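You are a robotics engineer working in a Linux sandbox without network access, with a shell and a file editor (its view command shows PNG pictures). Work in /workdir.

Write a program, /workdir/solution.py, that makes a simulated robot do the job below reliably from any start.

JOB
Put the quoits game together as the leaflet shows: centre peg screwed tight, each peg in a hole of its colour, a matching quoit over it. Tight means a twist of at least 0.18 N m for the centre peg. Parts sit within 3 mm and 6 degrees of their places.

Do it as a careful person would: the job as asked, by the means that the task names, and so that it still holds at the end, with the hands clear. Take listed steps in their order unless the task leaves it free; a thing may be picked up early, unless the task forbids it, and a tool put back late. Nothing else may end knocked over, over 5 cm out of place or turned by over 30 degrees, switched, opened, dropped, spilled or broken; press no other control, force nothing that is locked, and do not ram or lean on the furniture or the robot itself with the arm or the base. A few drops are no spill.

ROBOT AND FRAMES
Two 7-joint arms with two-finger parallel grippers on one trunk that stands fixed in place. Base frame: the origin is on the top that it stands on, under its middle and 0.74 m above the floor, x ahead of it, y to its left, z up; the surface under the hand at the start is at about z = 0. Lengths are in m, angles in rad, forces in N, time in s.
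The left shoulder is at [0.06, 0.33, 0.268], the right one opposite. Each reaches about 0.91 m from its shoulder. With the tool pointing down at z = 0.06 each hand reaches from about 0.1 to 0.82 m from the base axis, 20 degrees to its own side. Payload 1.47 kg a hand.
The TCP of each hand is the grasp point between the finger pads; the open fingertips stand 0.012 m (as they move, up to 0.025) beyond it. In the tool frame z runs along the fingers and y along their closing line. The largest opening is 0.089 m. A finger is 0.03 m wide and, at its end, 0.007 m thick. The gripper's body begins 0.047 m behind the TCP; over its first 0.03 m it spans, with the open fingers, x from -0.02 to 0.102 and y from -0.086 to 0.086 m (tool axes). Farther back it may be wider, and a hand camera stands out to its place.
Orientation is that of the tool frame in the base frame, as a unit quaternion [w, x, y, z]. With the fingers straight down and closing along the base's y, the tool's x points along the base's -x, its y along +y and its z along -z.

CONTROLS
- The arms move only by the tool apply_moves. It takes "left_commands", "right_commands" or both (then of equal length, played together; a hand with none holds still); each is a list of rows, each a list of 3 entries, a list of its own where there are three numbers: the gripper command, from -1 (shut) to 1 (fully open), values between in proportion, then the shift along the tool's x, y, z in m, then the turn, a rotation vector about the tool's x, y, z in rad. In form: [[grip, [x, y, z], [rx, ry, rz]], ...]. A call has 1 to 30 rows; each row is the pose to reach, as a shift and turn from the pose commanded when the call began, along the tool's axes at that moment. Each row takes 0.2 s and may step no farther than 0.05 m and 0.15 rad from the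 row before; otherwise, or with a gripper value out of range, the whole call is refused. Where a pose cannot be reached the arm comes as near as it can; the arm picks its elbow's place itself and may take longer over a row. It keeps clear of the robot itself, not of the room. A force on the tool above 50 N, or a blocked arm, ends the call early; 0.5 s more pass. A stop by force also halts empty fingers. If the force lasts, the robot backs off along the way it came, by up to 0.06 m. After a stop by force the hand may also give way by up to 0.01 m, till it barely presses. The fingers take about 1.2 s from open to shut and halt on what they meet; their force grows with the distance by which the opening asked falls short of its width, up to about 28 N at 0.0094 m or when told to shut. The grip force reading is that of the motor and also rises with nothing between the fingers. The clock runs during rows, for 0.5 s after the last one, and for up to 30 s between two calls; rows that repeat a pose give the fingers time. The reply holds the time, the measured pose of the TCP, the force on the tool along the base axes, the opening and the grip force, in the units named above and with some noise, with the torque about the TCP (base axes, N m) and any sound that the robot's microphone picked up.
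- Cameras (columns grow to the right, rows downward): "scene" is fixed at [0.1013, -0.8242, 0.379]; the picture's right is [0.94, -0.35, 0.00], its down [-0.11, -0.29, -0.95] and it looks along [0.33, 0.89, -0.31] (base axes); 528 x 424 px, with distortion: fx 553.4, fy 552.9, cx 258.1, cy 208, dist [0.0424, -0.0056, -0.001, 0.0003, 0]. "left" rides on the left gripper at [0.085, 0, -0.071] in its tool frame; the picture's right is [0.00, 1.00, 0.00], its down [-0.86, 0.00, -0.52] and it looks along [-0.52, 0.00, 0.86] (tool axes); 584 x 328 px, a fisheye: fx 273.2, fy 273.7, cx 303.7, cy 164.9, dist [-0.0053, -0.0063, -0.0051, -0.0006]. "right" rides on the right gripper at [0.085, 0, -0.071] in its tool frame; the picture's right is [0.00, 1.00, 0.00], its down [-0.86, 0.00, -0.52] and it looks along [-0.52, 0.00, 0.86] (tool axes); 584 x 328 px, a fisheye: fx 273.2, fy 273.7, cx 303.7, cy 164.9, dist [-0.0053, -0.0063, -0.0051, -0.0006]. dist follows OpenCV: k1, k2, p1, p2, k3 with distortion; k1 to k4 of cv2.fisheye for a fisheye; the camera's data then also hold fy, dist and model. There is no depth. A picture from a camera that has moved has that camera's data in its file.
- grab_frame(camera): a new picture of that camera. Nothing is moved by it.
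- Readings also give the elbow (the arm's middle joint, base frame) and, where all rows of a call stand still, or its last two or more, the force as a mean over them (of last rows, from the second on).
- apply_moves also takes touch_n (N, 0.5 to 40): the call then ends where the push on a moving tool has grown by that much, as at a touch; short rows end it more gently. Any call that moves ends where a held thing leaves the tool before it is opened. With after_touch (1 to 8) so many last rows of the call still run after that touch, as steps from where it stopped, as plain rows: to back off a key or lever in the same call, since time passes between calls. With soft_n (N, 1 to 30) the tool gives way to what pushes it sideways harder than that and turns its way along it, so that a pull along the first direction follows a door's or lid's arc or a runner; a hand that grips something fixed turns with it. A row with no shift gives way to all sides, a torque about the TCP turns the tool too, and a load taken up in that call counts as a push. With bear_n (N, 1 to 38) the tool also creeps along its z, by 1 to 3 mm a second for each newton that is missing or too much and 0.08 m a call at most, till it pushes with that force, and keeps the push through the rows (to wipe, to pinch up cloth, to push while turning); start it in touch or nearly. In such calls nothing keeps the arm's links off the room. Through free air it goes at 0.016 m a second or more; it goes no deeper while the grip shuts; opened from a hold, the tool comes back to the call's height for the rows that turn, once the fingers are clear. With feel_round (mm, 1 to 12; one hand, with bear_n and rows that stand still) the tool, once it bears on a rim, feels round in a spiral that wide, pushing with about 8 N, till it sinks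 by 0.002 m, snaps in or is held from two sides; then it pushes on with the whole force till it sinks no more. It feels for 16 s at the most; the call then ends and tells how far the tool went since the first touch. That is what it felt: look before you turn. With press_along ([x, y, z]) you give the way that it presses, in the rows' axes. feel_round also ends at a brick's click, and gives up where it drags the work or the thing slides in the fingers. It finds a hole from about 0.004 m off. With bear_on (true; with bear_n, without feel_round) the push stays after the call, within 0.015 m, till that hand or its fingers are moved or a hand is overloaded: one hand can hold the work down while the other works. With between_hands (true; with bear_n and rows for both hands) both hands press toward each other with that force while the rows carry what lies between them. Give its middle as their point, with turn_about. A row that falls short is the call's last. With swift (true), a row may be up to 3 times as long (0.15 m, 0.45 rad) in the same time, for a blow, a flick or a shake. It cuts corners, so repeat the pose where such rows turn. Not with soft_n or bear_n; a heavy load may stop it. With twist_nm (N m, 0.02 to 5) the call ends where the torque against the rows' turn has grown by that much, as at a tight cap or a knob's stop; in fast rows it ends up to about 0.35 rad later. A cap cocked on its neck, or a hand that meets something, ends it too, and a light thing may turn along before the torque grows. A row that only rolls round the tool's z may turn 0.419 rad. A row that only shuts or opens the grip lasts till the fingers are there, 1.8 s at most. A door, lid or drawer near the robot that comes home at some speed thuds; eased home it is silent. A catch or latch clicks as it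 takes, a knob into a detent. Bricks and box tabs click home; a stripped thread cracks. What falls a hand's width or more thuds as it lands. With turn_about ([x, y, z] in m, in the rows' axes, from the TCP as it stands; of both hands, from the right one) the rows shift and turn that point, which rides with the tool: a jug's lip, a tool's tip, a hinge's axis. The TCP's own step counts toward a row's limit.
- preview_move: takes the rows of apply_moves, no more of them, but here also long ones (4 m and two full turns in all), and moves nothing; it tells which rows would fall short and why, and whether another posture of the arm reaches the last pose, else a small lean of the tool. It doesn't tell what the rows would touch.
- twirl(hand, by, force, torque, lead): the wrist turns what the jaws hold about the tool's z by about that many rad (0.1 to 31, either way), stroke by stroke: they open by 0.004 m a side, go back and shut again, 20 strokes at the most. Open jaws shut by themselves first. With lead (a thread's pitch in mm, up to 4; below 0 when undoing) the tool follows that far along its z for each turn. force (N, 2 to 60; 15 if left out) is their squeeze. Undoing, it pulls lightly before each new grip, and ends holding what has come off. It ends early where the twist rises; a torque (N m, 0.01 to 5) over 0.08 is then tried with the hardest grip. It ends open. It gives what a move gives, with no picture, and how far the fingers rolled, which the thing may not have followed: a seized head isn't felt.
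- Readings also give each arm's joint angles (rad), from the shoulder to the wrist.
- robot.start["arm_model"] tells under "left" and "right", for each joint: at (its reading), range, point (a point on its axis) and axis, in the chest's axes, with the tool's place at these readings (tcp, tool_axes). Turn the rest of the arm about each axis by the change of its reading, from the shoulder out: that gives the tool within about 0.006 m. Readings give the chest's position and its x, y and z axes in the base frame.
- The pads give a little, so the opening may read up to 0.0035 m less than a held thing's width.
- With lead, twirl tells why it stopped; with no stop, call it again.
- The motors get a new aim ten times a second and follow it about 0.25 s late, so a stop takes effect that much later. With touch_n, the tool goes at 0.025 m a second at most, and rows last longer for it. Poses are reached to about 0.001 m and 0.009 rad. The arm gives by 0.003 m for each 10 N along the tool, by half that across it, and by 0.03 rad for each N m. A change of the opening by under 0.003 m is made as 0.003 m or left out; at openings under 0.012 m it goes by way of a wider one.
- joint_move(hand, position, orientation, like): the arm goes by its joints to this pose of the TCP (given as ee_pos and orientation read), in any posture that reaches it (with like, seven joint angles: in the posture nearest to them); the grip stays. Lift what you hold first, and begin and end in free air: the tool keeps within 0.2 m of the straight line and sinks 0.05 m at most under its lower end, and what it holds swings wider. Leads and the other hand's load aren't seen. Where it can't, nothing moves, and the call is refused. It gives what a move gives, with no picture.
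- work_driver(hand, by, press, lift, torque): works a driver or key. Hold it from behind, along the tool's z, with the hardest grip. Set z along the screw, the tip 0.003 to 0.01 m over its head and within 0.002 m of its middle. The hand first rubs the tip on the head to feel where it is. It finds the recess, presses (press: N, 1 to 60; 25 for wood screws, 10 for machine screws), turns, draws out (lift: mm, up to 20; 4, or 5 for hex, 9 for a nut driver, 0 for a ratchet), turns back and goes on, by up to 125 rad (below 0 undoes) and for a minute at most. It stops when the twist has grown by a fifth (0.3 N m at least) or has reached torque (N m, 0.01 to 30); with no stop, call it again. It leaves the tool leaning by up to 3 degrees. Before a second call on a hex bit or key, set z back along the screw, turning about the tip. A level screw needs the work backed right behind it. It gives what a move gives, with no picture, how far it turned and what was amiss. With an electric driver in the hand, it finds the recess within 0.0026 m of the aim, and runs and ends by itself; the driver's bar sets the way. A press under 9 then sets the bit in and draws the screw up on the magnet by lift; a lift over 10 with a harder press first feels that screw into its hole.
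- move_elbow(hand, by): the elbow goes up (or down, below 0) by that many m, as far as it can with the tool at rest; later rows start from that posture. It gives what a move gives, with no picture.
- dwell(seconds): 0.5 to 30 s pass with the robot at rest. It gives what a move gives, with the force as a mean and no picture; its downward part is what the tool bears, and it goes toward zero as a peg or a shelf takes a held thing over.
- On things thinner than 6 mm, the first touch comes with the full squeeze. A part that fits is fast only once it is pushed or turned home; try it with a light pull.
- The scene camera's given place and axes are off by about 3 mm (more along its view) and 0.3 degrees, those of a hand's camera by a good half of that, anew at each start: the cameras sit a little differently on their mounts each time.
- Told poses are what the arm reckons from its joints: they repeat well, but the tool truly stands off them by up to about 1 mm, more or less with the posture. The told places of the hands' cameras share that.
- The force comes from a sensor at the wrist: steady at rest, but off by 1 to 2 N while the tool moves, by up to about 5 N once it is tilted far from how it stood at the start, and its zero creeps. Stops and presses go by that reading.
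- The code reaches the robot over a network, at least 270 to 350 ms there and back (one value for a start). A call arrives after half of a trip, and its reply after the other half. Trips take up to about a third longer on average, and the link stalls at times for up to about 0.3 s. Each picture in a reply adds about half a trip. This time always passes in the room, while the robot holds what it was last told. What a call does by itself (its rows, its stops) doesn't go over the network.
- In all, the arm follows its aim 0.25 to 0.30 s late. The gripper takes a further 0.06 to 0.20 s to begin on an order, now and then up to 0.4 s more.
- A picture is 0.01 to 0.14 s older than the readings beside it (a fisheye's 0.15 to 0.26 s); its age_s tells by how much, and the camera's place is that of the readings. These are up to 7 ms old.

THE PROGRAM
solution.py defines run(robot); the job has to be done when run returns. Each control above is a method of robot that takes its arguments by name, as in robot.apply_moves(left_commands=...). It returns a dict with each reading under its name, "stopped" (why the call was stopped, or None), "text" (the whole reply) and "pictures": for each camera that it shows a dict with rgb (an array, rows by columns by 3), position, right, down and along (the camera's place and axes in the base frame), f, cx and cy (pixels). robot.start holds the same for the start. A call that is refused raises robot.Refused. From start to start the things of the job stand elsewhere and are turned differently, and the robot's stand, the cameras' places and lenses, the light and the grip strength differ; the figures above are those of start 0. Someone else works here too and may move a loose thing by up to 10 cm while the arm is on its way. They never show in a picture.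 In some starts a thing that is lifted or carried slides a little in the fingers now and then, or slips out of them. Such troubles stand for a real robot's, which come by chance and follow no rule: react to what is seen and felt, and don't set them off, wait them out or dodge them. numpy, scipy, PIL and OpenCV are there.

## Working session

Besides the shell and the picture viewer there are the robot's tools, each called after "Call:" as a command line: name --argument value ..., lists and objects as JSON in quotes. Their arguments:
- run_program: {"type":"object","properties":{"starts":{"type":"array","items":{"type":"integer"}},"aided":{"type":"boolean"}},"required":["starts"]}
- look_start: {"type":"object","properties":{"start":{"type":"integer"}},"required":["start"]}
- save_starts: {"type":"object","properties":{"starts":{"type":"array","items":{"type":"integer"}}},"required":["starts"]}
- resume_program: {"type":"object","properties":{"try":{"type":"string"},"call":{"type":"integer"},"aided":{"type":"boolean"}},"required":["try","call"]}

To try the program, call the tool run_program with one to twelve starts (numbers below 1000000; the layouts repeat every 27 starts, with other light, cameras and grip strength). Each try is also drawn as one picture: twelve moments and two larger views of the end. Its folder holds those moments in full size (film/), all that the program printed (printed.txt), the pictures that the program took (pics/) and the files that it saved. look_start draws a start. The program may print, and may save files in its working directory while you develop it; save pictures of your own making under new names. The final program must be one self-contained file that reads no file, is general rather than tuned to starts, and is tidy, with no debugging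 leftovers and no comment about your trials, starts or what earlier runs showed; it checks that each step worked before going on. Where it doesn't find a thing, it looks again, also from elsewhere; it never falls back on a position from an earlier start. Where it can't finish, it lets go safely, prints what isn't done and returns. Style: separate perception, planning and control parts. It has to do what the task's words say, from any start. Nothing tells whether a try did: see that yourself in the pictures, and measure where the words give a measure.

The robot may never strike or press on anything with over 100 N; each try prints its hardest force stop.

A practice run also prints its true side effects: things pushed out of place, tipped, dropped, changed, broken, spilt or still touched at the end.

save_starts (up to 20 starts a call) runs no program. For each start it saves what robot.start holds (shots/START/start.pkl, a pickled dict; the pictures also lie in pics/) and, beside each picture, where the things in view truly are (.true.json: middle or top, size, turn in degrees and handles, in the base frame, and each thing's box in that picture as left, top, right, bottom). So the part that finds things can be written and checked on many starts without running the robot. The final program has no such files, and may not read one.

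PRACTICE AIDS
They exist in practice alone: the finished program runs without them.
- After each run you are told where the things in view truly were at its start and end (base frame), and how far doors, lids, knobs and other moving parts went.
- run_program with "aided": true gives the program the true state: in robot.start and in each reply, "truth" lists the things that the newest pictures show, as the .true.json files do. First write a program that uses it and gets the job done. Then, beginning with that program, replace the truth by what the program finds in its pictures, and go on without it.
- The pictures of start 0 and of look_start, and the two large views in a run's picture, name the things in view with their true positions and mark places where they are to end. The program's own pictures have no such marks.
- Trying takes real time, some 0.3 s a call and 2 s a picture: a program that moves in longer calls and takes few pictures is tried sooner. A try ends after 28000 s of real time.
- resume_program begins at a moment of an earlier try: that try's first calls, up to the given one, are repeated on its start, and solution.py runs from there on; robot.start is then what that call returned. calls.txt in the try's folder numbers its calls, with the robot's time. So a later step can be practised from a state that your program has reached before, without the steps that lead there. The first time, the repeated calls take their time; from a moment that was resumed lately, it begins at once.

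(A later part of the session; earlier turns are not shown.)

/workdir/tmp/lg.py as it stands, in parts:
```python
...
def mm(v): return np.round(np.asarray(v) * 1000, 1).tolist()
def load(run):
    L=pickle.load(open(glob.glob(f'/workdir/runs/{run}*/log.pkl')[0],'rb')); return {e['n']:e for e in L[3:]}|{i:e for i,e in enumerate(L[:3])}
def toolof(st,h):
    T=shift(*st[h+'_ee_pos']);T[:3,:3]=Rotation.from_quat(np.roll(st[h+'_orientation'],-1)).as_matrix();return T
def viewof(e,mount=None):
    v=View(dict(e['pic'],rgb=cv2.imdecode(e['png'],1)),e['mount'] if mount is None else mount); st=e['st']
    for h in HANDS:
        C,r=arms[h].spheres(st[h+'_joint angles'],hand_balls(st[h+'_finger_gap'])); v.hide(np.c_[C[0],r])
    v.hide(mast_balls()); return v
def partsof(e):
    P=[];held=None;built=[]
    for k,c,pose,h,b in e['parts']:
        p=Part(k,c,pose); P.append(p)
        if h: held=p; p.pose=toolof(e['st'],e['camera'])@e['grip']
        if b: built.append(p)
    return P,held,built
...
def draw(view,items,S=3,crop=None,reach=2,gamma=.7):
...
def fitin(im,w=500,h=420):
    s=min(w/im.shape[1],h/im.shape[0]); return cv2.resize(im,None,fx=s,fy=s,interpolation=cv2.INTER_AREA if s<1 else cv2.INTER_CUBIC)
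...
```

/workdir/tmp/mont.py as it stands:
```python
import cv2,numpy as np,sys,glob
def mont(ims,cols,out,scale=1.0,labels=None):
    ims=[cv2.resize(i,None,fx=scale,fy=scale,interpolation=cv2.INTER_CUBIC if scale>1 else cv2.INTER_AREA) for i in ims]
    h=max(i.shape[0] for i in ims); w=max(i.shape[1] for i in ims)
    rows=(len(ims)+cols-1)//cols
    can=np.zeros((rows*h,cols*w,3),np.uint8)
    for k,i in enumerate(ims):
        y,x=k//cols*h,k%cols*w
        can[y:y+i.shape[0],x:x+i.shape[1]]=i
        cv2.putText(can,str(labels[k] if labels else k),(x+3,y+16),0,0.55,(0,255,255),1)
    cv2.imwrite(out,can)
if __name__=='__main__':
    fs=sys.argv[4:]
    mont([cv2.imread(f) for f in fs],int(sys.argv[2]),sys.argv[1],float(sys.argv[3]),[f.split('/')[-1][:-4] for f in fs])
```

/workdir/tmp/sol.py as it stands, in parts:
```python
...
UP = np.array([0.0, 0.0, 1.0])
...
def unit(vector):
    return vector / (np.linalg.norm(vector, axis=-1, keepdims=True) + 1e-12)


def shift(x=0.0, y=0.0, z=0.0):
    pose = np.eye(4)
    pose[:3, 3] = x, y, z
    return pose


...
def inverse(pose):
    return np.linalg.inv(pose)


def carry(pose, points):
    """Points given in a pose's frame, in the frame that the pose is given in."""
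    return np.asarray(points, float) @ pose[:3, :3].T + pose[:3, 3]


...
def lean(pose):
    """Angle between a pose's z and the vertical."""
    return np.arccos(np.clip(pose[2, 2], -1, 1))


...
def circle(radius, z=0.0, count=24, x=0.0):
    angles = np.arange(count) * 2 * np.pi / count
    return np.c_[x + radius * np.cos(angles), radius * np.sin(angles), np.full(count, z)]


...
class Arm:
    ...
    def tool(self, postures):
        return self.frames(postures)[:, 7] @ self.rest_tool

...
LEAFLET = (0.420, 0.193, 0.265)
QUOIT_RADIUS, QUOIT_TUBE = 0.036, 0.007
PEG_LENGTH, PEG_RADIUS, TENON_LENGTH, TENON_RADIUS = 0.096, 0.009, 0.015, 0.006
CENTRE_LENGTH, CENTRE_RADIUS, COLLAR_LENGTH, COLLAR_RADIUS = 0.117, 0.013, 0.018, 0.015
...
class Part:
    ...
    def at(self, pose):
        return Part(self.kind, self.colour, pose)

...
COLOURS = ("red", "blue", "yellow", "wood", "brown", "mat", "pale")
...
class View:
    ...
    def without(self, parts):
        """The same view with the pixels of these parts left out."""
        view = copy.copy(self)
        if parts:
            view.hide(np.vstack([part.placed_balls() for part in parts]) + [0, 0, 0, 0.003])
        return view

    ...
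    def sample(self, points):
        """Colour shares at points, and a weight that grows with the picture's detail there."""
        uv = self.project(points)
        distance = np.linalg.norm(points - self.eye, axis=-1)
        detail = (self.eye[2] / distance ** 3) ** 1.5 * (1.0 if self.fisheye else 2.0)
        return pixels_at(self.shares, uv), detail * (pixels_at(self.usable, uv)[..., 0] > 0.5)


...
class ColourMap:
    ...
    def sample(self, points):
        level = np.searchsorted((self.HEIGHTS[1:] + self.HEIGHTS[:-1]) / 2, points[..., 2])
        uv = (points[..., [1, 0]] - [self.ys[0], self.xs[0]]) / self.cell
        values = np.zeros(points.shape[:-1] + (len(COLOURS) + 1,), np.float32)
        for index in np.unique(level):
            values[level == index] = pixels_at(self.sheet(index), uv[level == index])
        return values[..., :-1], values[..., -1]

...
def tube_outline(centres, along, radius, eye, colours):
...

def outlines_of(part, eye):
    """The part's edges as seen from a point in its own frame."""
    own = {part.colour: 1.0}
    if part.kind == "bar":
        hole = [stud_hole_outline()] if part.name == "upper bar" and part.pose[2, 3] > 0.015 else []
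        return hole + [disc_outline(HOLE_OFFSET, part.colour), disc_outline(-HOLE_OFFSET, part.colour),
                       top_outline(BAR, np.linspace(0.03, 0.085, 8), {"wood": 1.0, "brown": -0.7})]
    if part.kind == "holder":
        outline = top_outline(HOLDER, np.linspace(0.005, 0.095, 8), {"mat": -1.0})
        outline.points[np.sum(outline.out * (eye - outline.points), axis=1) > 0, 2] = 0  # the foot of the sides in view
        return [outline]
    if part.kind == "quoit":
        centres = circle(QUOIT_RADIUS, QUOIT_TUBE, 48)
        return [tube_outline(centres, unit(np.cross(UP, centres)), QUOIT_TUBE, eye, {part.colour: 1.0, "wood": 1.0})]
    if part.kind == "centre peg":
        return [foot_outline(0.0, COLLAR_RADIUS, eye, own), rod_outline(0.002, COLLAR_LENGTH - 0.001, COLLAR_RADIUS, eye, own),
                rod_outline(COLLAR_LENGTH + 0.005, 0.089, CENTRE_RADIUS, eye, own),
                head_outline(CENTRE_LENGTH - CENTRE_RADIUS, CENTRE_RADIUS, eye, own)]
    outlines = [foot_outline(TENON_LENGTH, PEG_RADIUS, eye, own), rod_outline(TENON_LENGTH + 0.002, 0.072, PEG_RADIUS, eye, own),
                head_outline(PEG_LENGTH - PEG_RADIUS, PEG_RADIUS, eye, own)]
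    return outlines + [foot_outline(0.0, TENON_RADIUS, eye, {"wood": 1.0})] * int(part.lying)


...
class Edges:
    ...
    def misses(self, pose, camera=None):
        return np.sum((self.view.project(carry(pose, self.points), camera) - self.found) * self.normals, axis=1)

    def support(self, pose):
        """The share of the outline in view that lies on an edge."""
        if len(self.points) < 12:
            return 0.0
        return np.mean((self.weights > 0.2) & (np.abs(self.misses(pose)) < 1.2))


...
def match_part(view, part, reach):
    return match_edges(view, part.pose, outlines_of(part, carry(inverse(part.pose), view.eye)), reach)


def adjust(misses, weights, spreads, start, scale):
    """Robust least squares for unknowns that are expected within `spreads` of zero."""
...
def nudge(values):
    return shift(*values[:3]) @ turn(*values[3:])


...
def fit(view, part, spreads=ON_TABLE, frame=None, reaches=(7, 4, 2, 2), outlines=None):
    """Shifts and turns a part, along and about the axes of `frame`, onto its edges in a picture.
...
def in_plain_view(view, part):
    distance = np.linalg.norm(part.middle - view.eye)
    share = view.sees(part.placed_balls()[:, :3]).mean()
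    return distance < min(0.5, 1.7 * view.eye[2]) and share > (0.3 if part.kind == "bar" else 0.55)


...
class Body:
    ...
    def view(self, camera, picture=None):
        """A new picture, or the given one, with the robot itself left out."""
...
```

```bash
cd /workdir/tmp; python3 - <<'P'
from lg import *
L=load('013_start21')
for t in L[10]['truth']: print(t)
for n in (52,53,54,55,56,57,58,59,60):
    print(n,[ (t['name'],t['centre'],t['size'],t['tilt']) for t in L[n]['truth'] if 'quoit' in t['name']])
P
grep -n "" ../runs/013_start21/printed.txt | sed -n '/TAKE blue quoit/,+30p' | cut -c1-230 | head -60
```

```text
{'name': 'lower bar', 'centre': [0.3, 0.02, 0.016], 'size': [0.27, 0.045, 0.032], 'yaw': -92.0, 'tilt': 0, 'foot_top_z': [0.0, 0.032]}
{'name': 'upper bar', 'centre': [0.189, 0.266, 0.01], 'size': [0.27, 0.045, 0.02], 'yaw': 97.0, 'tilt': 0, 'foot_top_z': [0.0, 0.02]}
{'name': 'blue peg', 'centre': [0.372, 0.402, 0.055], 'size': [0.018, 0.018, 0.096], 'yaw': -100.0, 'tilt': 0, 'foot_top_z': [0.007, 0.103]}
{'name': 'blue quoit', 'centre': [0.413, -0.134, 0.007], 'size': [0.086, 0.086, 0.014], 'yaw': 6.0, 'tilt': 0, 'foot_top_z': [0.0, 0.014]}
{'name': 'red peg', 'centre': [0.363, 0.353, 0.055], 'size': [0.018, 0.018, 0.096], 'yaw': -100.0, 'tilt': 0, 'foot_top_z': [0.007, 0.103]}
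{'name': 'red quoit', 'centre': [0.345, -0.402, 0.007], 'size': [0.086, 0.086, 0.014], 'yaw': -68.0, 'tilt': 0, 'foot_top_z': [0.0, 0.014]}
{'name': 'red peg', 'centre': [0.354, 0.304, 0.055], 'size': [0.018, 0.018, 0.096], 'yaw': -100.0, 'tilt': 0, 'foot_top_z': [0.007, 0.103]}
{'name': 'red quoit', 'centre': [0.501, -0.273, 0.112], 'size': [0.086, 0.086, 0.014], 'yaw': -122.0, 'tilt': 1, 'foot_top_z': [0.104, 0.12]}
{'name': 'blue peg', 'centre': [0.345, 0.255, 0.055], 'size': [0.018, 0.018, 0.096], 'yaw': -100.0, 'tilt': 0, 'foot_top_z': [0.007, 0.103]}
{'name': 'blue quoit', 'centre': [0.193, -0.192, 0.007], 'size': [0.086, 0.086, 0.014], 'yaw': -138.0, 'tilt': 0, 'foot_top_z': [0.0, 0.014]}
{'name': 'centre peg', 'centre': [0.456, 0.217, 0.014], 'size': [0.03, 0.03, 0.117], 'yaw': -116.0, 'tilt': 92, 'foot_top_z': [-0.003, 0.03]}
{'name': 'leaflet', 'centre': [0.624, 0.081, 0.133], 'size': [0.42, 0.193, 0.265], 'yaw': -90.0, 'tilt': 0, 'foot_top_z': [0.0, 0.265]}
52 [('blue quoit', [0.413, -0.134, 0.007], [0.086, 0.086, 0.014], 0), ('red quoit', [0.345, -0.402, 0.007], [0.086, 0.086, 0.014], 0), ('red quoit', [0.573, 0.422, 0.128], [0.086, 0.086, 0.014], 2), ('blue quoit', [0.193, -0.192, 0.007], [0.086, 0.086, 0.014], 0)]
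53 [('blue quoit', [0.413, -0.134, 0.007], [0.086, 0.086, 0.014], 0), ('red quoit', [0.345, -0.402, 0.007], [0.086, 0.086, 0.014], 0), ('red quoit', [0.575, 0.423, 0.007], [0.086, 0.086, 0.014], 0), ('blue quoit', [0.193, -0.192, 0.007], [0.086, 0.086, 0.014], 0)]
54 [('blue quoit', [0.413, -0.134, 0.007], [0.086, 0.086, 0.014], 0), ('red quoit', [0.345, -0.402, 0.007], [0.086, 0.086, 0.014], 0), ('red quoit', [0.575, 0.423, 0.007], [0.086, 0.086, 0.014], 0), ('blue quoit', [0.193, -0.192, 0.007], [0.086, 0.086, 0.014], 0)]
55 [('blue quoit', [0.413, -0.134, 0.007], [0.086, 0.086, 0.014], 0), ('red quoit', [0.345, -0.402, 0.007], [0.086, 0.086, 0.014], 0), ('red quoit', [0.575, 0.423, 0.007], [0.086, 0.086, 0.014], 0), ('blue quoit', [0.193, -0.192, 0.007], [0.086, 0.086, 0.014], 0)]
56 [('blue quoit', [0.408, 0.021, 0.132], [0.086, 0.086, 0.014], 0), ('red quoit', [0.345, -0.402, 0.007], [0.086, 0.086, 0.014], 0), ('red quoit', [0.575, 0.423, 0.007], [0.086, 0.086, 0.014], 0), ('blue quoit', [0.193, -0.192, 0.007], [0.086, 0.086, 0.014], 0)]
57 [('blue quoit', [0.193, 0.0, 0.146], [0.086, 0.086, 0.014], 2), ('red quoit', [0.345, -0.402, 0.007], [0.086, 0.086, 0.014], 0), ('red quoit', [0.575, 0.423, 0.007], [0.086, 0.086, 0.014], 0), ('blue quoit', [0.193, -0.192, 0.007], [0.086, 0.086, 0.014], 0)]
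58 [('blue quoit', [0.193, -0.002, 0.061], [0.086, 0.086, 0.014], 5), ('red quoit', [0.345, -0.402, 0.007], [0.086, 0.086, 0.014], 0), ('red quoit', [0.575, 0.423, 0.007], [0.086, 0.086, 0.014], 0), ('blue quoit', [0.193, -0.192, 0.007], [0.086, 0.086, 0.014], 0)]
59 [('blue quoit', [0.303, 0.55, 0.135], [0.086, 0.086, 0.014], 10), ('red quoit', [0.345, -0.402, 0.007], [0.086, 0.086, 0.014], 0), ('red quoit', [0.575, 0.423, 0.007], [0.086, 0.086, 0.014], 0), ('blue quoit', [0.193, -0.192, 0.007], [0.086, 0.086, 0.014], 0)]
60 [('blue quoit', [0.301, 0.551, 0.139], [0.086, 0.086, 0.014], 11), ('red quoit', [0.345, -0.402, 0.007], [0.086, 0.086, 0.014], 0), ('red quoit', [0.575, 0.423, 0.007], [0.086, 0.086, 0.014], 0), ('blue quoit', [0.193, -0.192, 0.007], [0.086, 0.086, 0.014], 0)]
164:[ 603  872 p54 c270] TAKE blue quoit left cost 3.0 at [ 0.412 -0.134  0.01 ] tilt 50 q [ 1.5  0.7 -0.4  1.5 -0.7  1.2  2. ]
165:[ 613  882 p55 c274]   track lb[-0.4,-0.5,0.0]y-0.4 ub[-0.4,-0.5,0.0]y-0.1 bq[-0.1,-0.8,0.0]
166:[ 625  897 p55 c278]   took True 0.0122 27.5
167:[ 625  897 p55 c278]  BRING [[0.407, 0.023], [0.194, 0.002]]
168:[ 628  904 p56 c281]   in hand 0.49 d [-10.2, 1.0, 9.0] rot [-0.8, 1.6, -0.7] origin moved [-9.9, 1.6, 10.0] [1.2,3.1,-14.5]t0/2.0
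169:[ 628  905 p56 c281]   track lb[-0.4,0.2,0.0]y-0.2 h[6.8,-0.4,0.0]y-0.4
170:[ 628  905 p56 c281]   seat False [-0.4,0.2,0.0]y-0.1 [407.2, 24.1]
171:[ 637  921 p57 c285]   in hand 0.54 d [-7.8, -1.0, 6.1] rot [0.7, 3.6, 0.3] origin moved [-5.4, -1.5, 7.3] [1.8,4.7,-23.2]t2/3.4
172:[ 637  922 p57 c285]   track lb[-0.7,-0.8,0.0]y-0.5 ub[-0.7,-0.8,0.0]y-0.3
173:[ 640  926 p57 c286]   q [ 1.8  0.2 -0.3  2.  -0.5  1.5  2.5]
174:[ 645  937 p58 c288]   in hand 0.48 d [-2.6, 0.1, -2.6] rot [0.2, 4.3, -0.4] origin moved [0.5, 0.2, -0.3] [0.6,2.6,-23.3]t5/4.3
175:[ 645  937 p58 c288]   seat True [-0.7,-0.8,0.0]y-0.3 [193.6, 1.5]
176:[ 651  946 p58 c290]    touch False [-0.4, 0.6, -8.7] F [-1.9, -0.1, -0.4]
177:Trouble: the blue quoit found nothing to rest on
178:[ 657  957 p58 c291] PUT BACK
179:[ 657  957 p58 c291]  BRING [[0.3, 0.55]]
180:[ 664  972 p59 c295]   in hand 0.58 d [-0.3, -0.3, -0.2] rot [-0.5, 0.7, -0.5] origin moved [-0.1, 0.4, 0.4] [-1.6,-0.1,-23.1]t10/1.3
181:[ 664  972 p59 c295]   track h[-0.5,-0.3,0.0]y-0.5
182:[ 668  977 p59 c296]   q [-0.1  0.1 -0.4  2.2 -0.4  1.4  2.5]
183:[ 678  994 p59 c298]    touch False [0.2, -0.3, -15.2] F [-4.6, -0.8, -0.1]
184:[ 684 1006 p60 c300]   track h[-0.5,-0.5,-0.0]y-0.4
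185:Trouble: the blue quoit does not come to rest on the table
186:[ 684 1006 p60 c300] PUT BACK
187:[ 684 1006 p60 c300]  BRING [[0.35, 0.55]]
188:[ 687 1012 p61 c302]   in hand 0.60 d [4.9, 0.1, 4.1] rot [0.5, -6.3, 0.1] origin moved [0.4, -0.3, 0.0] [-1.8,-0.7,-22.5]t11/6.2
189:[ 687 1012 p61 c302]   track h[1.6,-0.7,-0.0]y-0.3
190:[ 689 1015 p61 c303]   q [-0.3  0.3  0.   2.  -0.6  1.5  2.5]
191:[ 700 1033 p61 c305]    touch False [-0.0, 0.1, -14.4] F [-5.1, -1.8, -0.3]
192:[ 706 1045 p62 c307]   track 
193:Trouble: the blue quoit does not come to rest on the table
194:[ 706 1045 p62 c307] PUT BACK
```

```bash
cd /workdir/tmp; cat > q1.py <<'P'
from lg import *
import sol
L=load('013_start21')
ims=[]
for n in (10,55,56,58):
    e=L[n]; v=viewof(e)
    T=[t for t in e['truth'] if 'quoit' in t['name']]
    t=min(T,key=lambda t:np.linalg.norm(np.array(t['centre'])-v.eye))
    p=Part('quoit',t['name'].split()[0],shift(*t['centre'])@shift(z=-.007))
    print(n,t, np.linalg.norm(p.middle-v.eye))
    ims.append(fitin(draw(v,[p],5,15,reach=5),700,560))
mont(ims,2,'/workdir/tmp/a.jpg',labels=['10','55','56','58'])
P
python3 q1.py
```

```text
10 {'name': 'red quoit', 'centre': [0.501, -0.273, 0.112], 'size': [0.086, 0.086, 0.014], 'yaw': -122.0, 'tilt': 1, 'foot_top_z': [0.104, 0.12]} 0.1353983930107482
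55 {'name': 'blue quoit', 'centre': [0.413, -0.134, 0.007], 'size': [0.086, 0.086, 0.014], 'yaw': 6.0, 'tilt': 0, 'foot_top_z': [0.0, 0.014]} 0.23842558712341716
56 {'name': 'blue quoit', 'centre': [0.408, 0.021, 0.132], 'size': [0.086, 0.086, 0.014], 'yaw': 48.0, 'tilt': 0, 'foot_top_z': [0.125, 0.14]} 0.13547706536837478
58 {'name': 'blue quoit', 'centre': [0.193, -0.002, 0.061], 'size': [0.086, 0.086, 0.014], 'yaw': 34.0, 'tilt': 5, 'foot_top_z': [0.049, 0.073]} 0.13545757568544534
```

View /workdir/tmp/a.jpg

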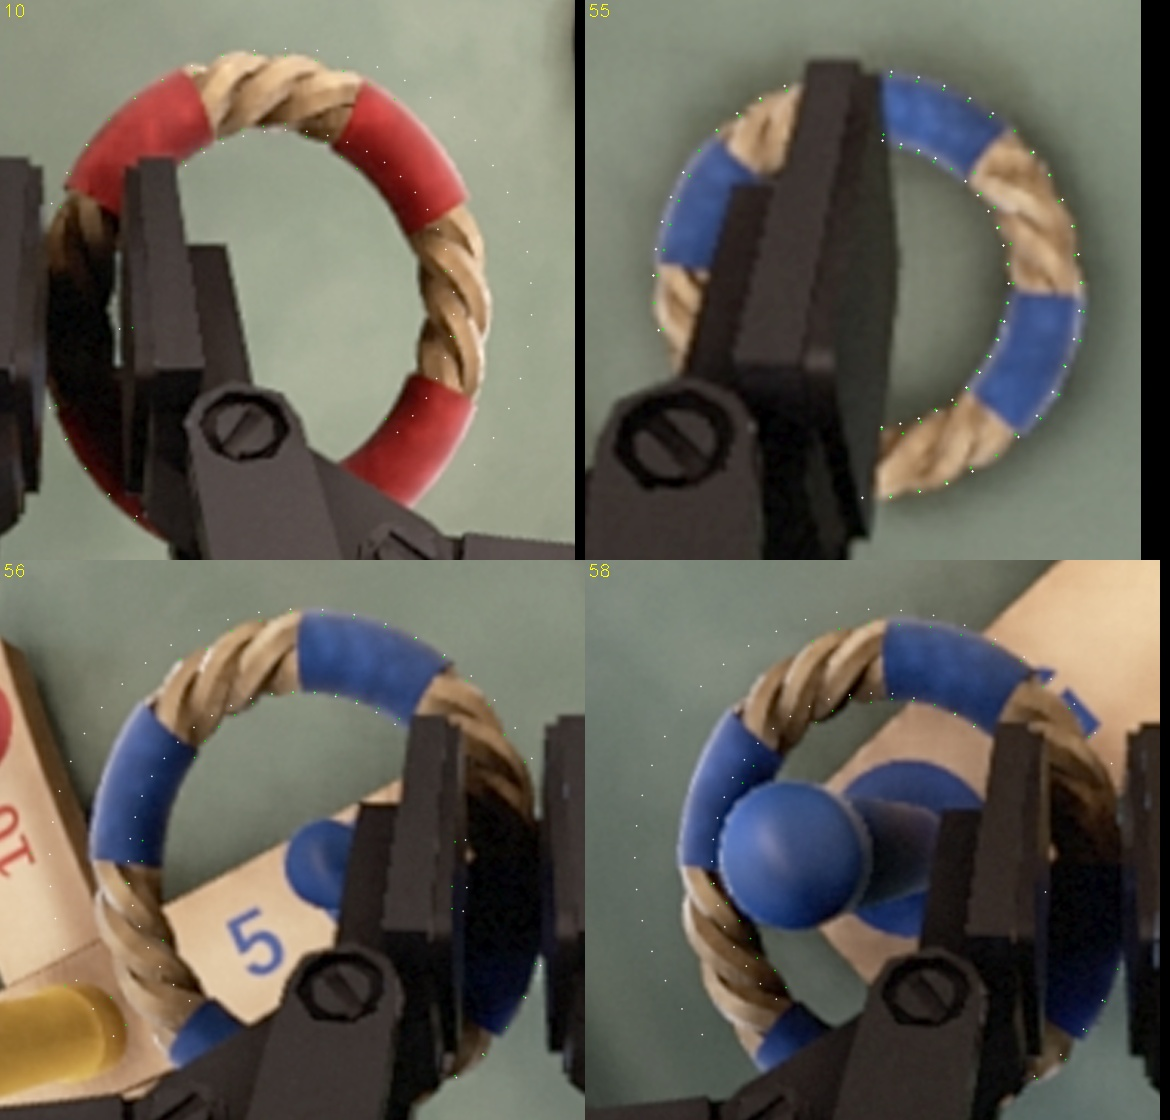

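```bash
cd /workdir/tmp; cat > q2.py <<'P'
from lg import *
import sol
def squash(tool,s): return tool@np.diag([1,s,1,1])@inverse(tool)
def fit7(view,part,tool,s0,spreads,reaches=(7,4,2,2)):
    local=inverse(tool)@part.pose; values=np.zeros(7)
    def pose(v): return tool@np.diag([1,s0+v[6],1,1])@nudge(v[:6])@local
    for reach in reaches:
        edges=match_part(view,part.at(pose(values)),reach)
        if edges.weights.sum()<5: return 0,part,0,values
        values=adjust(lambda v:edges.misses(pose(v)),edges.weights,spreads,values,.45*reach)
    return edges.support(pose(values)),part.at(tool@nudge(values[:6])@local),s0+values[6],values
if __name__=='__main__':
  for run in ('013_start21','013_start16','013_start2','013_start9','012_start21'):
    L=load(run)
    for n,e in L.items():
        if not e['parts']: continue
        P,held,built=partsof(e)
        if not held or held.kind!='quoit': continue
        v=viewof(e); tool=toolof(e['st'],e['camera'])
        T=[t for t in e['truth'] if 'quoit' in t['name']]
        t=min(T,key=lambda t:np.linalg.norm(np.array(t['centre'])-tool[:3,3]))
        c=carry(inverse(tool),t['centre'])
        # start from truth centre, level
        p=held.at(shift(*t['centre'])@shift(z=-.007))
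        s,f,sq,val=fit7(v,p,tool,.88,(.003,.003,.0005,.02,.1,.001,.1))
        print(run,n,'gap',e['st'][e['camera']+'_finger_gap'],'F',e['st'][e['camera']+'_grip_force'],'tilt',t['tilt'],'pitch %.0f'%np.degrees(np.pi-lean(tool)),'truth in tool',mm(c),'sup %.2f'%s,'squash %.3f'%sq,'err',mm(carry(inverse(tool),carry(f.pose,[0,0,.007]))-c),'lean %.1f'%np.degrees(lean(f.pose)))
P
python3 q2.py
```

```text
013_start21 10 gap 0.0122 F 27.5 tilt 1 pitch 50 truth in tool [-12.8, 35.0, 20.6] sup 0.69 squash 0.881 err [-0.3, 0.4, -0.0] lean 1.6
013_start21 48 gap 0.0129 F 27.9 tilt 1 pitch 50 truth in tool [-12.5, 34.6, 21.8] sup 0.59 squash 0.865 err [0.4, 1.5, -0.3] lean 2.3
013_start21 49 gap 0.0129 F 28.0 tilt 4 pitch 47 truth in tool [-12.4, 34.9, 22.0] sup 0.47 squash 0.879 err [-1.3, 1.7, -0.4] lean 1.9
013_start21 50 gap 0.0129 F 27.9 tilt 3 pitch 47 truth in tool [-12.0, 34.2, 22.2] sup 0.71 squash 0.880 err [-1.3, 1.8, -0.2] lean 2.1
013_start21 51 gap 0.0129 F 28.3 tilt 1 pitch 50 truth in tool [-11.8, 34.3, 22.8] sup 0.78 squash 0.881 err [-1.9, 1.5, -0.1] lean 0.1
013_start21 52 gap 0.0129 F 28.1 tilt 2 pitch 50 truth in tool [-12.7, 34.0, 22.7] sup 0.74 squash 0.874 err [0.4, 1.9, -1.1] lean 3.3
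013_start21 56 gap 0.0122 F 27.7 tilt 0 pitch 50 truth in tool [-13.0, -34.4, 19.7] sup 0.53 squash 0.896 err [-0.9, -0.8, -0.1] lean 0.6
013_start21 57 gap 0.0122 F 27.9 tilt 2 pitch 48 truth in tool [-13.5, -34.8, 19.6] sup 0.52 squash 0.894 err [-0.1, 0.3, -0.1] lean 2.3
013_start21 58 gap 0.0122 F 27.5 tilt 5 pitch 45 truth in tool [-12.8, -34.7, 19.8] sup 0.43 squash 0.905 err [-3.1, 0.0, 0.4] lean 0.9
013_start21 59 gap 0.0122 F 27.9 tilt 10 pitch 41 truth in tool [-13.7, -35.0, 19.9] sup 0.61 squash 0.852 err [0.3, -1.3, -0.8] lean 4.0
013_start21 60 gap 0.0122 F 27.3 tilt 11 pitch 40 truth in tool [-13.6, -34.7, 20.8] sup 0.61 squash 0.882 err [-2.0, -0.9, -0.5] lean 3.9
013_start21 61 gap 0.0122 F 27.6 tilt 11 pitch 40 truth in tool [-13.2, -34.6, 20.9] sup 0.52 squash 0.887 err [-2.3, -0.7, -0.5] lean 3.8
013_start21 62 gap 0.0122 F 28.2 tilt 5 pitch 46 truth in tool [-13.1, -34.7, 20.9] sup 0.61 squash 0.858 err [-0.6, -2.1, -0.4] lean 2.8
013_start21 63 gap 0.0122 F 28.6 tilt 5 pitch 46 truth in tool [-13.1, -34.4, 20.2] sup 0.59 squash 0.856 err [0.1, -2.2, -0.1] lean 1.2
013_start21 64 gap 0.0122 F 27.9 tilt 15 pitch 35 truth in tool [-13.8, -34.9, 20.2] sup 0.54 squash 0.886 err [-1.9, 0.0, -0.9] lean 5.0
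013_start16 84 gap 0.0133 F 24.1 tilt 1 pitch 51 truth in tool [-12.0, 34.7, 22.0] sup 0.65 squash 0.912 err [-0.1, 1.0, 0.2] lean 2.3
013_start16 85 gap 0.0133 F 23.8 tilt 5 pitch 53 truth in tool [-11.6, 35.2, 21.5] sup 0.46 squash 0.902 err [0.0, 0.5, 0.4] lean 0.3
013_start16 86 gap 0.0133 F 23.9 tilt 4 pitch 51 truth in tool [-11.7, 35.1, 21.2] sup 0.48 squash 0.913 err [-0.5, 0.8, 0.6] lean 0.6
013_start16 87 gap 0.0133 F 24.1 tilt 4 pitch 51 truth in tool [-12.6, 34.4, 22.4] sup 0.64 squash 0.925 err [-0.8, 0.8, -0.0] lean 0.6
013_start16 90 gap 0.0143 F 24.4 tilt 2 pitch 50 truth in tool [-12.9, -35.0, 20.1] sup 0.52 squash 0.900 err [0.2, -1.5, 0.4] lean 1.3
013_start16 91 gap 0.014 F 24.3 tilt 3 pitch 49 truth in tool [-13.2, -34.9, 19.5] sup 0.49 squash 0.912 err [0.2, -1.1, 0.7] lean 0.5
013_start16 92 gap 0.014 F 24.0 tilt 4 pitch 48 truth in tool [-13.0, -35.3, 19.7] sup 0.37 squash 0.897 err [0.9, -1.1, 0.2] lean 0.6
013_start16 93 gap 0.014 F 23.5 tilt 5 pitch 48 truth in tool [-12.7, -35.0, 20.5] sup 0.67 squash 0.894 err [0.2, -2.0, -0.3] lean 0.6
013_start16 96 gap 0.0143 F 23.5 tilt 1 pitch 50 truth in tool [-13.3, -34.9, 19.5] sup 0.45 squash 0.895 err [0.3, -1.0, 0.6] lean 0.9
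013_start16 97 gap 0.014 F 23.8 tilt 2 pitch 49 truth in tool [-13.4, -34.9, 19.8] sup 0.48 squash 0.915 err [0.4, -1.0, 0.4] lean 2.5
013_start16 98 gap 0.014 F 23.3 tilt 1 pitch 51 truth in tool [-11.7, -34.3, 20.1] sup 0.64 squash 0.909 err [-0.2, -0.6, 0.2] lean 1.8
013_start16 99 gap 0.014 F 23.6 tilt 11 pitch 39 truth in tool [-12.2, -34.5, 21.0] sup 0.55 squash 0.909 err [-2.0, -0.4, -0.6] lean 3.5
013_start16 100 gap 0.014 F 24.3 tilt 4 pitch 47 truth in tool [-12.5, -35.3, 20.7] sup 0.58 squash 0.907 err [-0.8, -0.4, -0.4] lean 1.0
013_start2 10 gap 0.0122 F 27.5 tilt 1 pitch 50 truth in tool [-12.8, 35.0, 20.6] sup 0.69 squash 0.881 err [-0.3, 0.4, -0.0] lean 1.6
013_start2 48 gap 0.0129 F 27.9 tilt 1 pitch 50 truth in tool [-12.5, 34.6, 21.8] sup 0.59 squash 0.865 err [0.4, 1.5, -0.3] lean 2.3
013_start2 49 gap 0.0129 F 28.0 tilt 4 pitch 47 truth in tool [-12.4, 34.9, 22.0] sup 0.47 squash 0.879 err [-1.3, 1.7, -0.4] lean 1.9
013_start2 50 gap 0.0129 F 27.9 tilt 3 pitch 47 truth in tool [-12.0, 34.2, 22.2] sup 0.71 squash 0.880 err [-1.3, 1.8, -0.2] lean 2.1
013_start2 51 gap 0.0129 F 28.3 tilt 1 pitch 50 truth in tool [-11.8, 34.3, 22.8] sup 0.78 squash 0.881 err [-1.9, 1.5, -0.1] lean 0.1
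013_start2 52 gap 0.0129 F 28.1 tilt 2 pitch 50 truth in tool [-12.7, 34.0, 22.7] sup 0.74 squash 0.874 err [0.4, 1.9, -1.1] lean 3.3
013_start2 56 gap 0.0122 F 27.7 tilt 0 pitch 50 truth in tool [-13.0, -34.4, 19.7] sup 0.53 squash 0.896 err [-0.9, -0.8, -0.1] lean 0.6
013_start2 57 gap 0.0122 F 27.9 tilt 2 pitch 48 truth in tool [-13.5, -34.8, 19.6] sup 0.52 squash 0.894 err [-0.1, 0.3, -0.1] lean 2.3
013_start2 58 gap 0.0122 F 27.5 tilt 5 pitch 45 truth in tool [-12.8, -34.7, 19.8] sup 0.43 squash 0.905 err [-3.1, 0.0, 0.4] lean 0.9
013_start2 59 gap 0.0122 F 27.9 tilt 10 pitch 41 truth in tool [-13.7, -35.0, 19.9] sup 0.61 squash 0.852 err [0.3, -1.3, -0.8] lean 4.0
013_start2 60 gap 0.0122 F 27.3 tilt 11 pitch 40 truth in tool [-13.6, -34.7, 20.8] sup 0.61 squash 0.882 err [-2.0, -0.9, -0.5] lean 3.9
013_start2 61 gap 0.0122 F 27.6 tilt 11 pitch 40 truth in tool [-13.2, -34.6, 20.9] sup 0.52 squash 0.887 err [-2.3, -0.7, -0.5] lean 3.8
013_start2 62 gap 0.0122 F 28.2 tilt 5 pitch 46 truth in tool [-13.1, -34.7, 20.9] sup 0.61 squash 0.858 err [-0.6, -2.1, -0.4] lean 2.8
013_start2 63 gap 0.0122 F 28.6 tilt 5 pitch 46 truth in tool [-13.1, -34.4, 20.2] sup 0.59 squash 0.856 err [0.1, -2.2, -0.1] lean 1.2
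013_start2 64 gap 0.0122 F 27.9 tilt 15 pitch 35 truth in tool [-13.8, -34.9, 20.2] sup 0.54 squash 0.886 err [-1.9, 0.0, -0.9] lean 5.0
012_start21 10 gap 0.0122 F 28.0 tilt 0 pitch 50 truth in tool [-12.7, 34.6, 20.8] sup 0.70 squash 0.882 err [-0.7, 0.7, -0.7] lean 2.1
```

```bash
cd /workdir; cp -r src /tmp/src_013; sed -i "s#glob.glob(f'/workdir/runs/{run}\*/log.pkl')\[0\]#(glob.glob(f'/workdir/runs/{run}/log.pkl')+glob.glob(f'/workdir/runs/{run}*/log.pkl'))[0]#" tmp/lg.py; grep -n "glob.glob" tmp/lg.py | cut -c1-200
python3 - <<'P'
import re
def sub(f,a,b,c=1):
    s=open(f).read(); assert a in s,(f,a); open(f,'w').write(s.replace(a,b) if c==0 else s.replace(a,b,c))
sub('src/20_parts.py',"QUOIT_RADIUS, QUOIT_TUBE = 0.036, 0.007\n","QUOIT_RADIUS, QUOIT_TUBE, ROPE_RADIUS = 0.036, 0.007, 0.0064\nQUOIT_GIVE = 0.0043  # the share by which a quoit flattens for each newton of grip\n")
sub('src/50_edges.py','''def outlines_of(part, eye):
    """The part's edges as seen from a point in its own frame."""
    own = {part.colour: 1.0}
''','''def quoit_outlines(view, quoit, eye):
    """The coloured sleeves, wherever the picture shows them, and the thinner rope between them."""
    centres = circle(QUOIT_RADIUS, QUOIT_TUBE, 72)
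    sleeve = view.sample(carry(quoit.pose, centres))[0][:, COLOURS.index(quoit.colour)] > 0.5
    return [tube_outline(centres[where], unit(np.cross(UP, centres[where])), radius, eye, {colour: 1.0})
            for where, radius, colour in ((sleeve, QUOIT_TUBE, quoit.colour), (~sleeve, ROPE_RADIUS, "wood"))]


def outlines_of(view, part):
    """The part's edges as a view's camera sees them."""
    own, eye = {part.colour: 1.0}, carry(inverse(part.pose), view.eye)
''')
sub('src/50_edges.py','''        centres = circle(QUOIT_RADIUS, QUOIT_TUBE, 48)
        return [tube_outline(centres, unit(np.cross(UP, centres)), QUOIT_TUBE, eye, {part.colour: 1.0, "wood": 1.0})]
''','''        return quoit_outlines(view, part, eye)
''')
sub('src/50_edges.py',"outlines_of(part, carry(inverse(part.pose), view.eye))","outlines_of(view, part)")
sub('src/55_scene.py',"outlines_of(part, eye)","outlines_of(view, part)")
P
./build.sh; cd tmp; cat > q3.py <<'P'
from lg import *
import sol
from q2 import fit7
rows=[]
for run in ('013_start21','013_start16','013_start2','013_start9'):
    L=load(run)
    for n,e in L.items():
        if not e['parts']: continue
        P,held,built=partsof(e); v=None
        for t in e['truth']:
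            if 'quoit' not in t['name'] or t['centre'][2]>.01: continue
            p=Part('quoit',t['name'].split()[0],shift(*t['centre'][:2]))
            if np.linalg.norm(p.middle-e['pic']['position'])>.3: continue
            v=v or viewof(e).without([held] if held else [])
            if not in_plain_view(v,p): continue
            out=[]
            for R,T,rope in ((.036,.007,.0064),(.036,.007,.006),(.036,.007,.0068),(.0355,.007,.0064),(.036,.0074,.0064),(.036,.0066,.0064)):
                sol.QUOIT_RADIUS,sol.QUOIT_TUBE,sol.ROPE_RADIUS=R,T,rope
                s,f=fit(v,p); ed=match_part(v,f,2); w=ed.weights>.2
                out.append((s,np.sqrt(np.mean(np.minimum(ed.misses(f.pose)[w]**2,2))),*((f.pose-p.pose)[:2,3]*1000)))
            rows.append(out)
rows=np.array(rows); print(len(rows)); print(rows.mean(0).round(2)); print(rows.std(0).round(2)); print(rows[:,0].round(2)[::3])
P
python3 q3.py
```

```text
8:    L=pickle.load(open((glob.glob(f'/workdir/runs/{run}/log.pkl')+glob.glob(f'/workdir/runs/{run}*/log.pkl'))[0],'rb')); return {e['n']:e for e in L[3:]}|{i:e for i,e in enumerate(L[:3])}
27
[[ 0.8   0.77 -0.49 -0.4 ]
 [ 0.76  0.82 -0.47 -0.35]
 [ 0.79  0.8  -0.36 -0.35]
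 [ 0.77  0.8  -0.35 -0.41]
 [ 0.78  0.78 -0.47 -0.41]
 [ 0.79  0.8  -0.44 -0.33]]
[[0.11 0.1  1.21 1.05]
 [0.09 0.09 1.27 1.09]
 [0.11 0.11 1.11 0.96]
 [0.1  0.1  1.   0.88]
 [0.1  0.1  1.12 0.91]
 [0.1  0.1  1.18 1.09]]
[[ 0.95  0.62 -0.3   1.31]
 [ 0.64  0.93 -2.32 -0.66]
 [ 0.78  0.79 -0.07 -0.82]
 [ 0.86  0.74 -0.47 -0.44]
 [ 0.76  0.81  0.33 -1.68]
 [ 0.83  0.73 -0.08  0.51]
 [ 0.86  0.76  0.54 -0.56]
 [ 0.8   0.81 -3.14 -1.64]
 [ 0.71  0.82 -2.34 -1.89]]
```

```bash
cd /workdir/tmp; cat > q3.py <<'P'
from lg import *
import sol
ims=[];labs=[]
for run in ('013_start21','013_start16','013_start2','013_start9'):
    L=load(run)
    for n,e in L.items():
        if not e['parts']: continue
        P,held,built=partsof(e); v=None
        for t in e['truth']:
            if 'quoit' not in t['name'] or t['centre'][2]>.01: continue
            p=Part('quoit',t['name'].split()[0],shift(*t['centre'][:2]))
            if np.linalg.norm(p.middle-e['pic']['position'])>.3: continue
            v=v or viewof(e).without([held] if held else [])
            if not in_plain_view(v,p): continue
            s,f=fit(v,p); err=(f.pose-p.pose)[:2,3]; d=p.middle-v.eye; r=unit(d[:2])
            s2,f2=fit(v,p,(.01,.01,.005,0,0,0))
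            print(run,n,e['camera'],'d %.2f h %.2f'%(np.hypot(*d[:2]),-d[2]),'sup %.2f'%s,'radial %.1f side %.1f'%(1e3*err@r,1e3*np.cross(np.r_[r,0],np.r_[err,0])[2]),'free z %.2f'%s2,mm((f2.pose-p.pose)[:3,3]))
            if np.hypot(*err)>.002 and len(ims)<6: ims.append(fitin(draw(v,[f],6,10,reach=2),500,450)); labs.append(f'{run} {n}')
mont(ims,3,'/workdir/tmp/a.jpg',labels=labs)
P
python3 q3.py
```

```text
013_start21 9 right d 0.04 h 0.24 sup 0.95 radial -1.0 side -0.9 free z 0.94 [-0.3, 1.3, -0.4]
013_start21 11 right d 0.04 h 0.24 sup 0.89 radial -0.3 side -1.1 free z 0.92 [-0.3, 1.1, -0.8]
013_start21 37 right d 0.22 h 0.16 sup 0.63 radial 0.6 side -0.4 free z 0.65 [-1.6, -4.2, -3.4]
013_start21 41 left d 0.20 h 0.16 sup 0.64 radial 2.4 side -0.1 free z 0.62 [-4.4, -1.7, -3.1]
013_start21 47 left d 0.04 h 0.24 sup 0.86 radial -0.2 side -0.7 free z 0.89 [-0.6, -0.5, -3.2]
013_start21 48 left d 0.15 h 0.26 sup 0.64 radial -0.1 side -0.6 free z 0.69 [2.2, -1.5, -3.7]
013_start21 49 left d 0.15 h 0.17 sup 0.78 radial 0.2 side -0.8 free z 0.79 [-0.0, -0.9, -0.1]
013_start21 53 left d 0.04 h 0.24 sup 0.92 radial -0.1 side -0.9 free z 0.88 [-0.0, -0.6, -2.3]
013_start21 54 left d 0.02 h 0.29 sup 0.90 radial 1.5 side 0.2 free z 0.86 [-1.1, -1.0, -0.5]
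013_start21 55 left d 0.04 h 0.24 sup 0.86 radial -0.3 side 0.6 free z 0.90 [-0.4, -0.4, -1.2]
013_start16 13 right d 0.19 h 0.22 sup 0.83 radial 2.6 side -1.0 free z 0.82 [2.9, 2.8, -1.9]
013_start16 82 right d 0.21 h 0.21 sup 0.65 radial 0.4 side -1.4 free z 0.64 [1.4, 0.4, -0.3]
013_start16 83 left d 0.15 h 0.24 sup 0.76 radial 1.2 side 1.2 free z 0.73 [0.1, -1.9, -0.4]
013_start16 83 left d 0.04 h 0.24 sup 0.90 radial 0.5 side -0.7 free z 0.87 [0.6, 0.3, -2.8]
013_start16 83 left d 0.15 h 0.24 sup 0.88 radial -0.1 side 0.5 free z 0.86 [-0.0, -0.6, 0.5]
013_start16 87 left d 0.17 h 0.24 sup 0.83 radial 0.5 side -0.1 free z 0.83 [0.1, 0.2, 0.6]
013_start16 88 left d 0.17 h 0.24 sup 0.85 radial 0.9 side -0.4 free z 0.85 [0.1, 0.7, 0.5]
013_start16 88 left d 0.05 h 0.24 sup 0.90 radial -0.4 side -1.1 free z 0.92 [0.1, -1.2, 0.7]
013_start16 89 left d 0.04 h 0.24 sup 0.86 radial -0.1 side 0.8 free z 0.86 [0.2, -0.3, -2.2]
013_start16 94 left d 0.04 h 0.24 sup 0.88 radial 0.3 side -0.5 free z 0.87 [-0.1, 0.6, -0.3]
013_start2 9 right d 0.15 h 0.19 sup 0.76 radial 0.6 side 1.7 free z 0.75 [-1.3, 1.6, -0.6]
013_start2 9 right d 0.22 h 0.19 sup 0.80 radial 2.8 side 2.1 free z 0.81 [-3.4, -1.6, -0.3]
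013_start9 9 right d 0.20 h 0.19 sup 0.68 radial 2.4 side 0.9 free z 0.69 [-2.4, -0.8, 0.0]
013_start9 12 right d 0.19 h 0.22 sup 0.95 radial 1.6 side -0.2 free z 0.95 [0.6, -1.0, 0.4]
013_start9 13 right d 0.19 h 0.22 sup 0.71 radial 3.0 side -0.2 free z 0.72 [-2.5, -2.0, -0.2]
013_start9 14 right d 0.19 h 0.15 sup 0.53 radial 2.6 side 0.4 free z 0.62 [-3.9, -4.3, -3.1]
013_start9 15 right d 0.19 h 0.22 sup 0.74 radial 2.9 side 0.2 free z 0.75 [-1.6, -1.7, 0.7]
```

View /workdir/tmp/a.jpg

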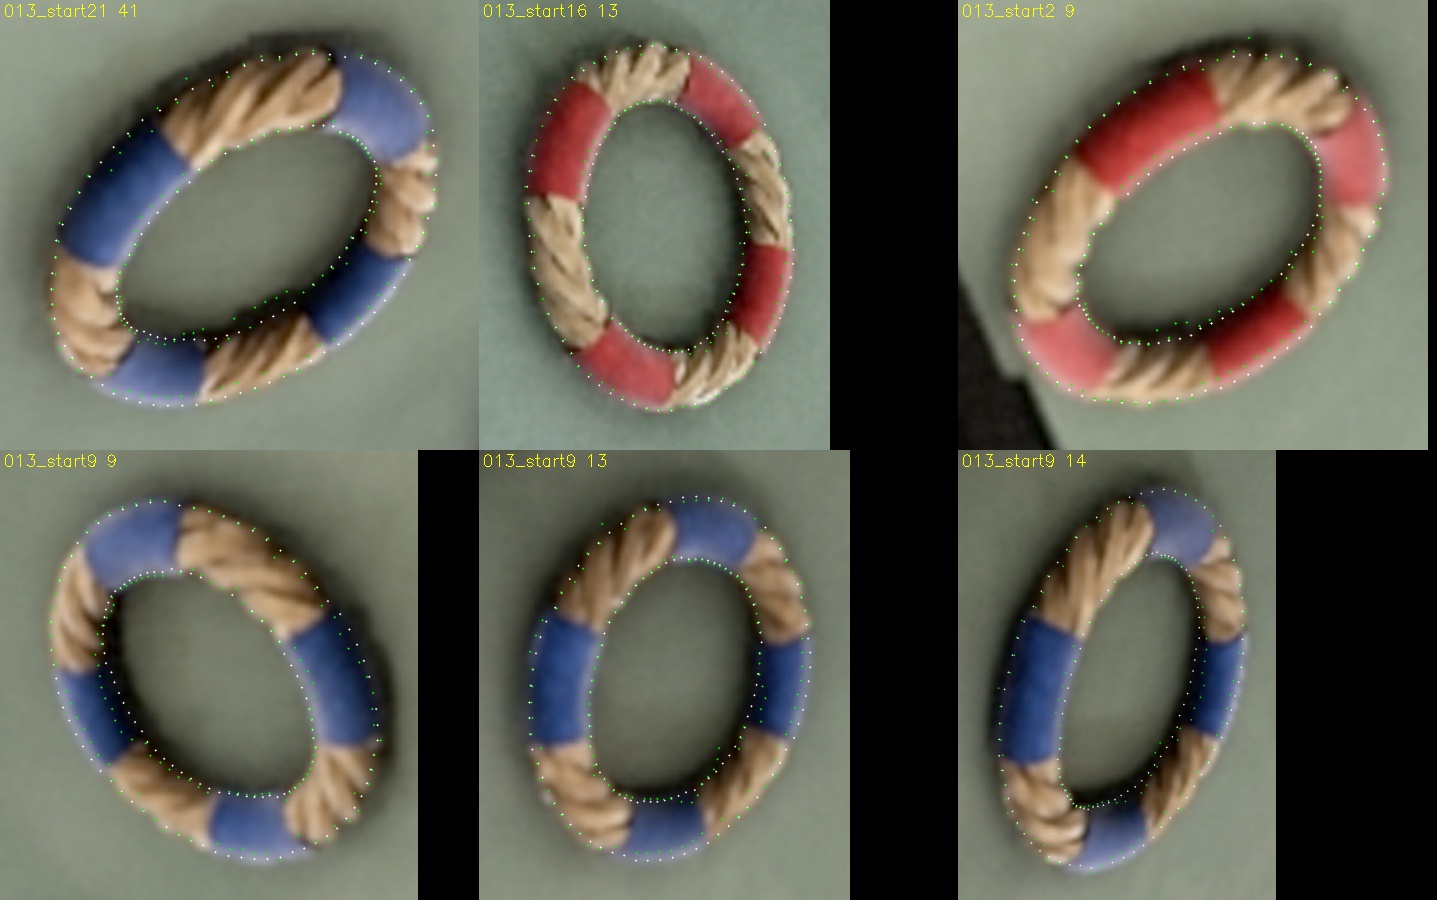

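```bash
cd /workdir/tmp; cat > q4.py <<'P'
from lg import *
import sol
cases=[]
for run in ('013_start21','013_start16','013_start2','013_start9','012_start21'):
    L=load(run)
    for n,e in L.items():
        if not e['parts']: continue
        P,held,built=partsof(e); v=None
        for t in e['truth']:
            if 'quoit' not in t['name'] or t['centre'][2]>.01: continue
            p=Part('quoit',t['name'].split()[0],shift(*t['centre'][:2]))
            if np.linalg.norm(p.middle-e['pic']['position'])>.33: continue
            v=v or viewof(e).without([held] if held else [])
            if in_plain_view(v,p): cases.append((v,p))
print(len(cases))
steep=np.array([np.hypot(*(p.middle-v.eye)[:2])<.1 for v,p in cases]); print(steep.sum())
base=sol.quoit_outlines
for low in (-2,-.4,-.25):
  sol.quoit_outlines=lambda v,q,eye:[o.where(o.out[:,2]>low) for o in base(v,q,eye)]
  for R,T,rope in ((.036,.007,.0064),(.0355,.007,.0064),(.035,.007,.0064),(.0355,.0074,.0068),(.0355,.007,.0068),(.0355,.0066,.006),(.035,.0074,.0068)):
    sol.QUOIT_RADIUS,sol.QUOIT_TUBE,sol.ROPE_RADIUS=R,T,rope; out=[]
    for v,p in cases:
        s,f=fit(v,p.at(p.pose@shift(z=.007-T))); ed=match_part(v,f,2); w=ed.weights>.2; err=(f.pose-p.pose)[:2,3]*1e3; r=unit((p.middle-v.eye)[:2])
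        out.append((s,np.sqrt(np.mean(np.minimum(ed.misses(f.pose)[w]**2,2))),err@r,np.hypot(*err)))
    out=np.array(out); print(low,R,T,rope,'steep',out[steep].mean(0).round(2),'slant',out[~steep].mean(0).round(2))
P
python3 q4.py
```

```text
111
31
-2 0.036 0.007 0.0064 steep [0.87 0.72 0.15 1.03] slant [0.72 0.84 1.74 1.95]
-2 0.0355 0.007 0.0064 steep [ 0.8   0.79 -0.12  0.91] slant [0.71 0.88 1.23 1.51]
-2 0.035 0.007 0.0064 steep [ 0.61  0.95 -0.41  0.91] slant [0.64 0.93 0.57 1.16]
-2 0.0355 0.0074 0.0068 steep [ 0.75  0.83 -0.34  0.99] slant [0.66 0.92 0.95 1.36]
-2 0.0355 0.007 0.0068 steep [ 0.8   0.78 -0.2   0.92] slant [0.7  0.89 0.94 1.3 ]
-2 0.0355 0.0066 0.006 steep [0.73 0.85 0.08 0.85] slant [0.71 0.88 1.28 1.58]
-2 0.035 0.0074 0.0068 steep [ 0.63  0.95 -0.61  1.07] slant [0.63 0.96 0.25 1.09]
-0.4 0.036 0.007 0.0064 steep [0.87 0.73 0.14 1.01] slant [0.74 0.82 1.42 1.86]
-0.4 0.0355 0.007 0.0064 steep [ 0.81  0.77 -0.24  0.91] slant [0.75 0.83 0.78 1.39]
-0.4 0.035 0.007 0.0064 steep [ 0.62  0.92 -0.49  0.94] slant [0.7  0.87 0.28 1.11]
-0.4 0.0355 0.0074 0.0068 steep [ 0.8   0.79 -0.43  1.01] slant [0.74 0.86 0.35 1.21]
-0.4 0.0355 0.007 0.0068 steep [ 0.83  0.75 -0.32  0.9 ] slant [0.78 0.81 0.46 1.23]
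-0.4 0.0355 0.0066 0.006 steep [0.72 0.86 0.04 0.86] slant [0.73 0.86 1.13 1.58]
-0.4 0.035 0.0074 0.0068 steep [ 0.68  0.91 -0.72  1.08] slant [ 0.69  0.9  -0.24  1.11]
-0.25 0.036 0.007 0.0064 steep [0.86 0.73 0.19 1.04] slant [0.74 0.82 1.16 1.86]
-0.25 0.0355 0.007 0.0064 steep [ 0.81  0.76 -0.26  0.94] slant [0.76 0.83 0.53 1.4 ]
-0.25 0.035 0.007 0.0064 steep [ 0.68  0.9  -0.52  0.97] slant [0.71 0.86 0.2  1.11]
-0.25 0.0355 0.0074 0.0068 steep [ 0.82  0.76 -0.52  1.06] slant [ 0.75  0.84 -0.05  1.22]
-0.25 0.0355 0.007 0.0068 steep [ 0.84  0.73 -0.37  0.92] slant [0.79 0.8  0.24 1.21]
-0.25 0.0355 0.0066 0.006 steep [0.72 0.87 0.09 0.87] slant [0.72 0.86 1.08 1.66]
-0.25 0.035 0.0074 0.0068 steep [ 0.72  0.87 -0.84  1.12] slant [ 0.72  0.87 -0.43  1.17]
```

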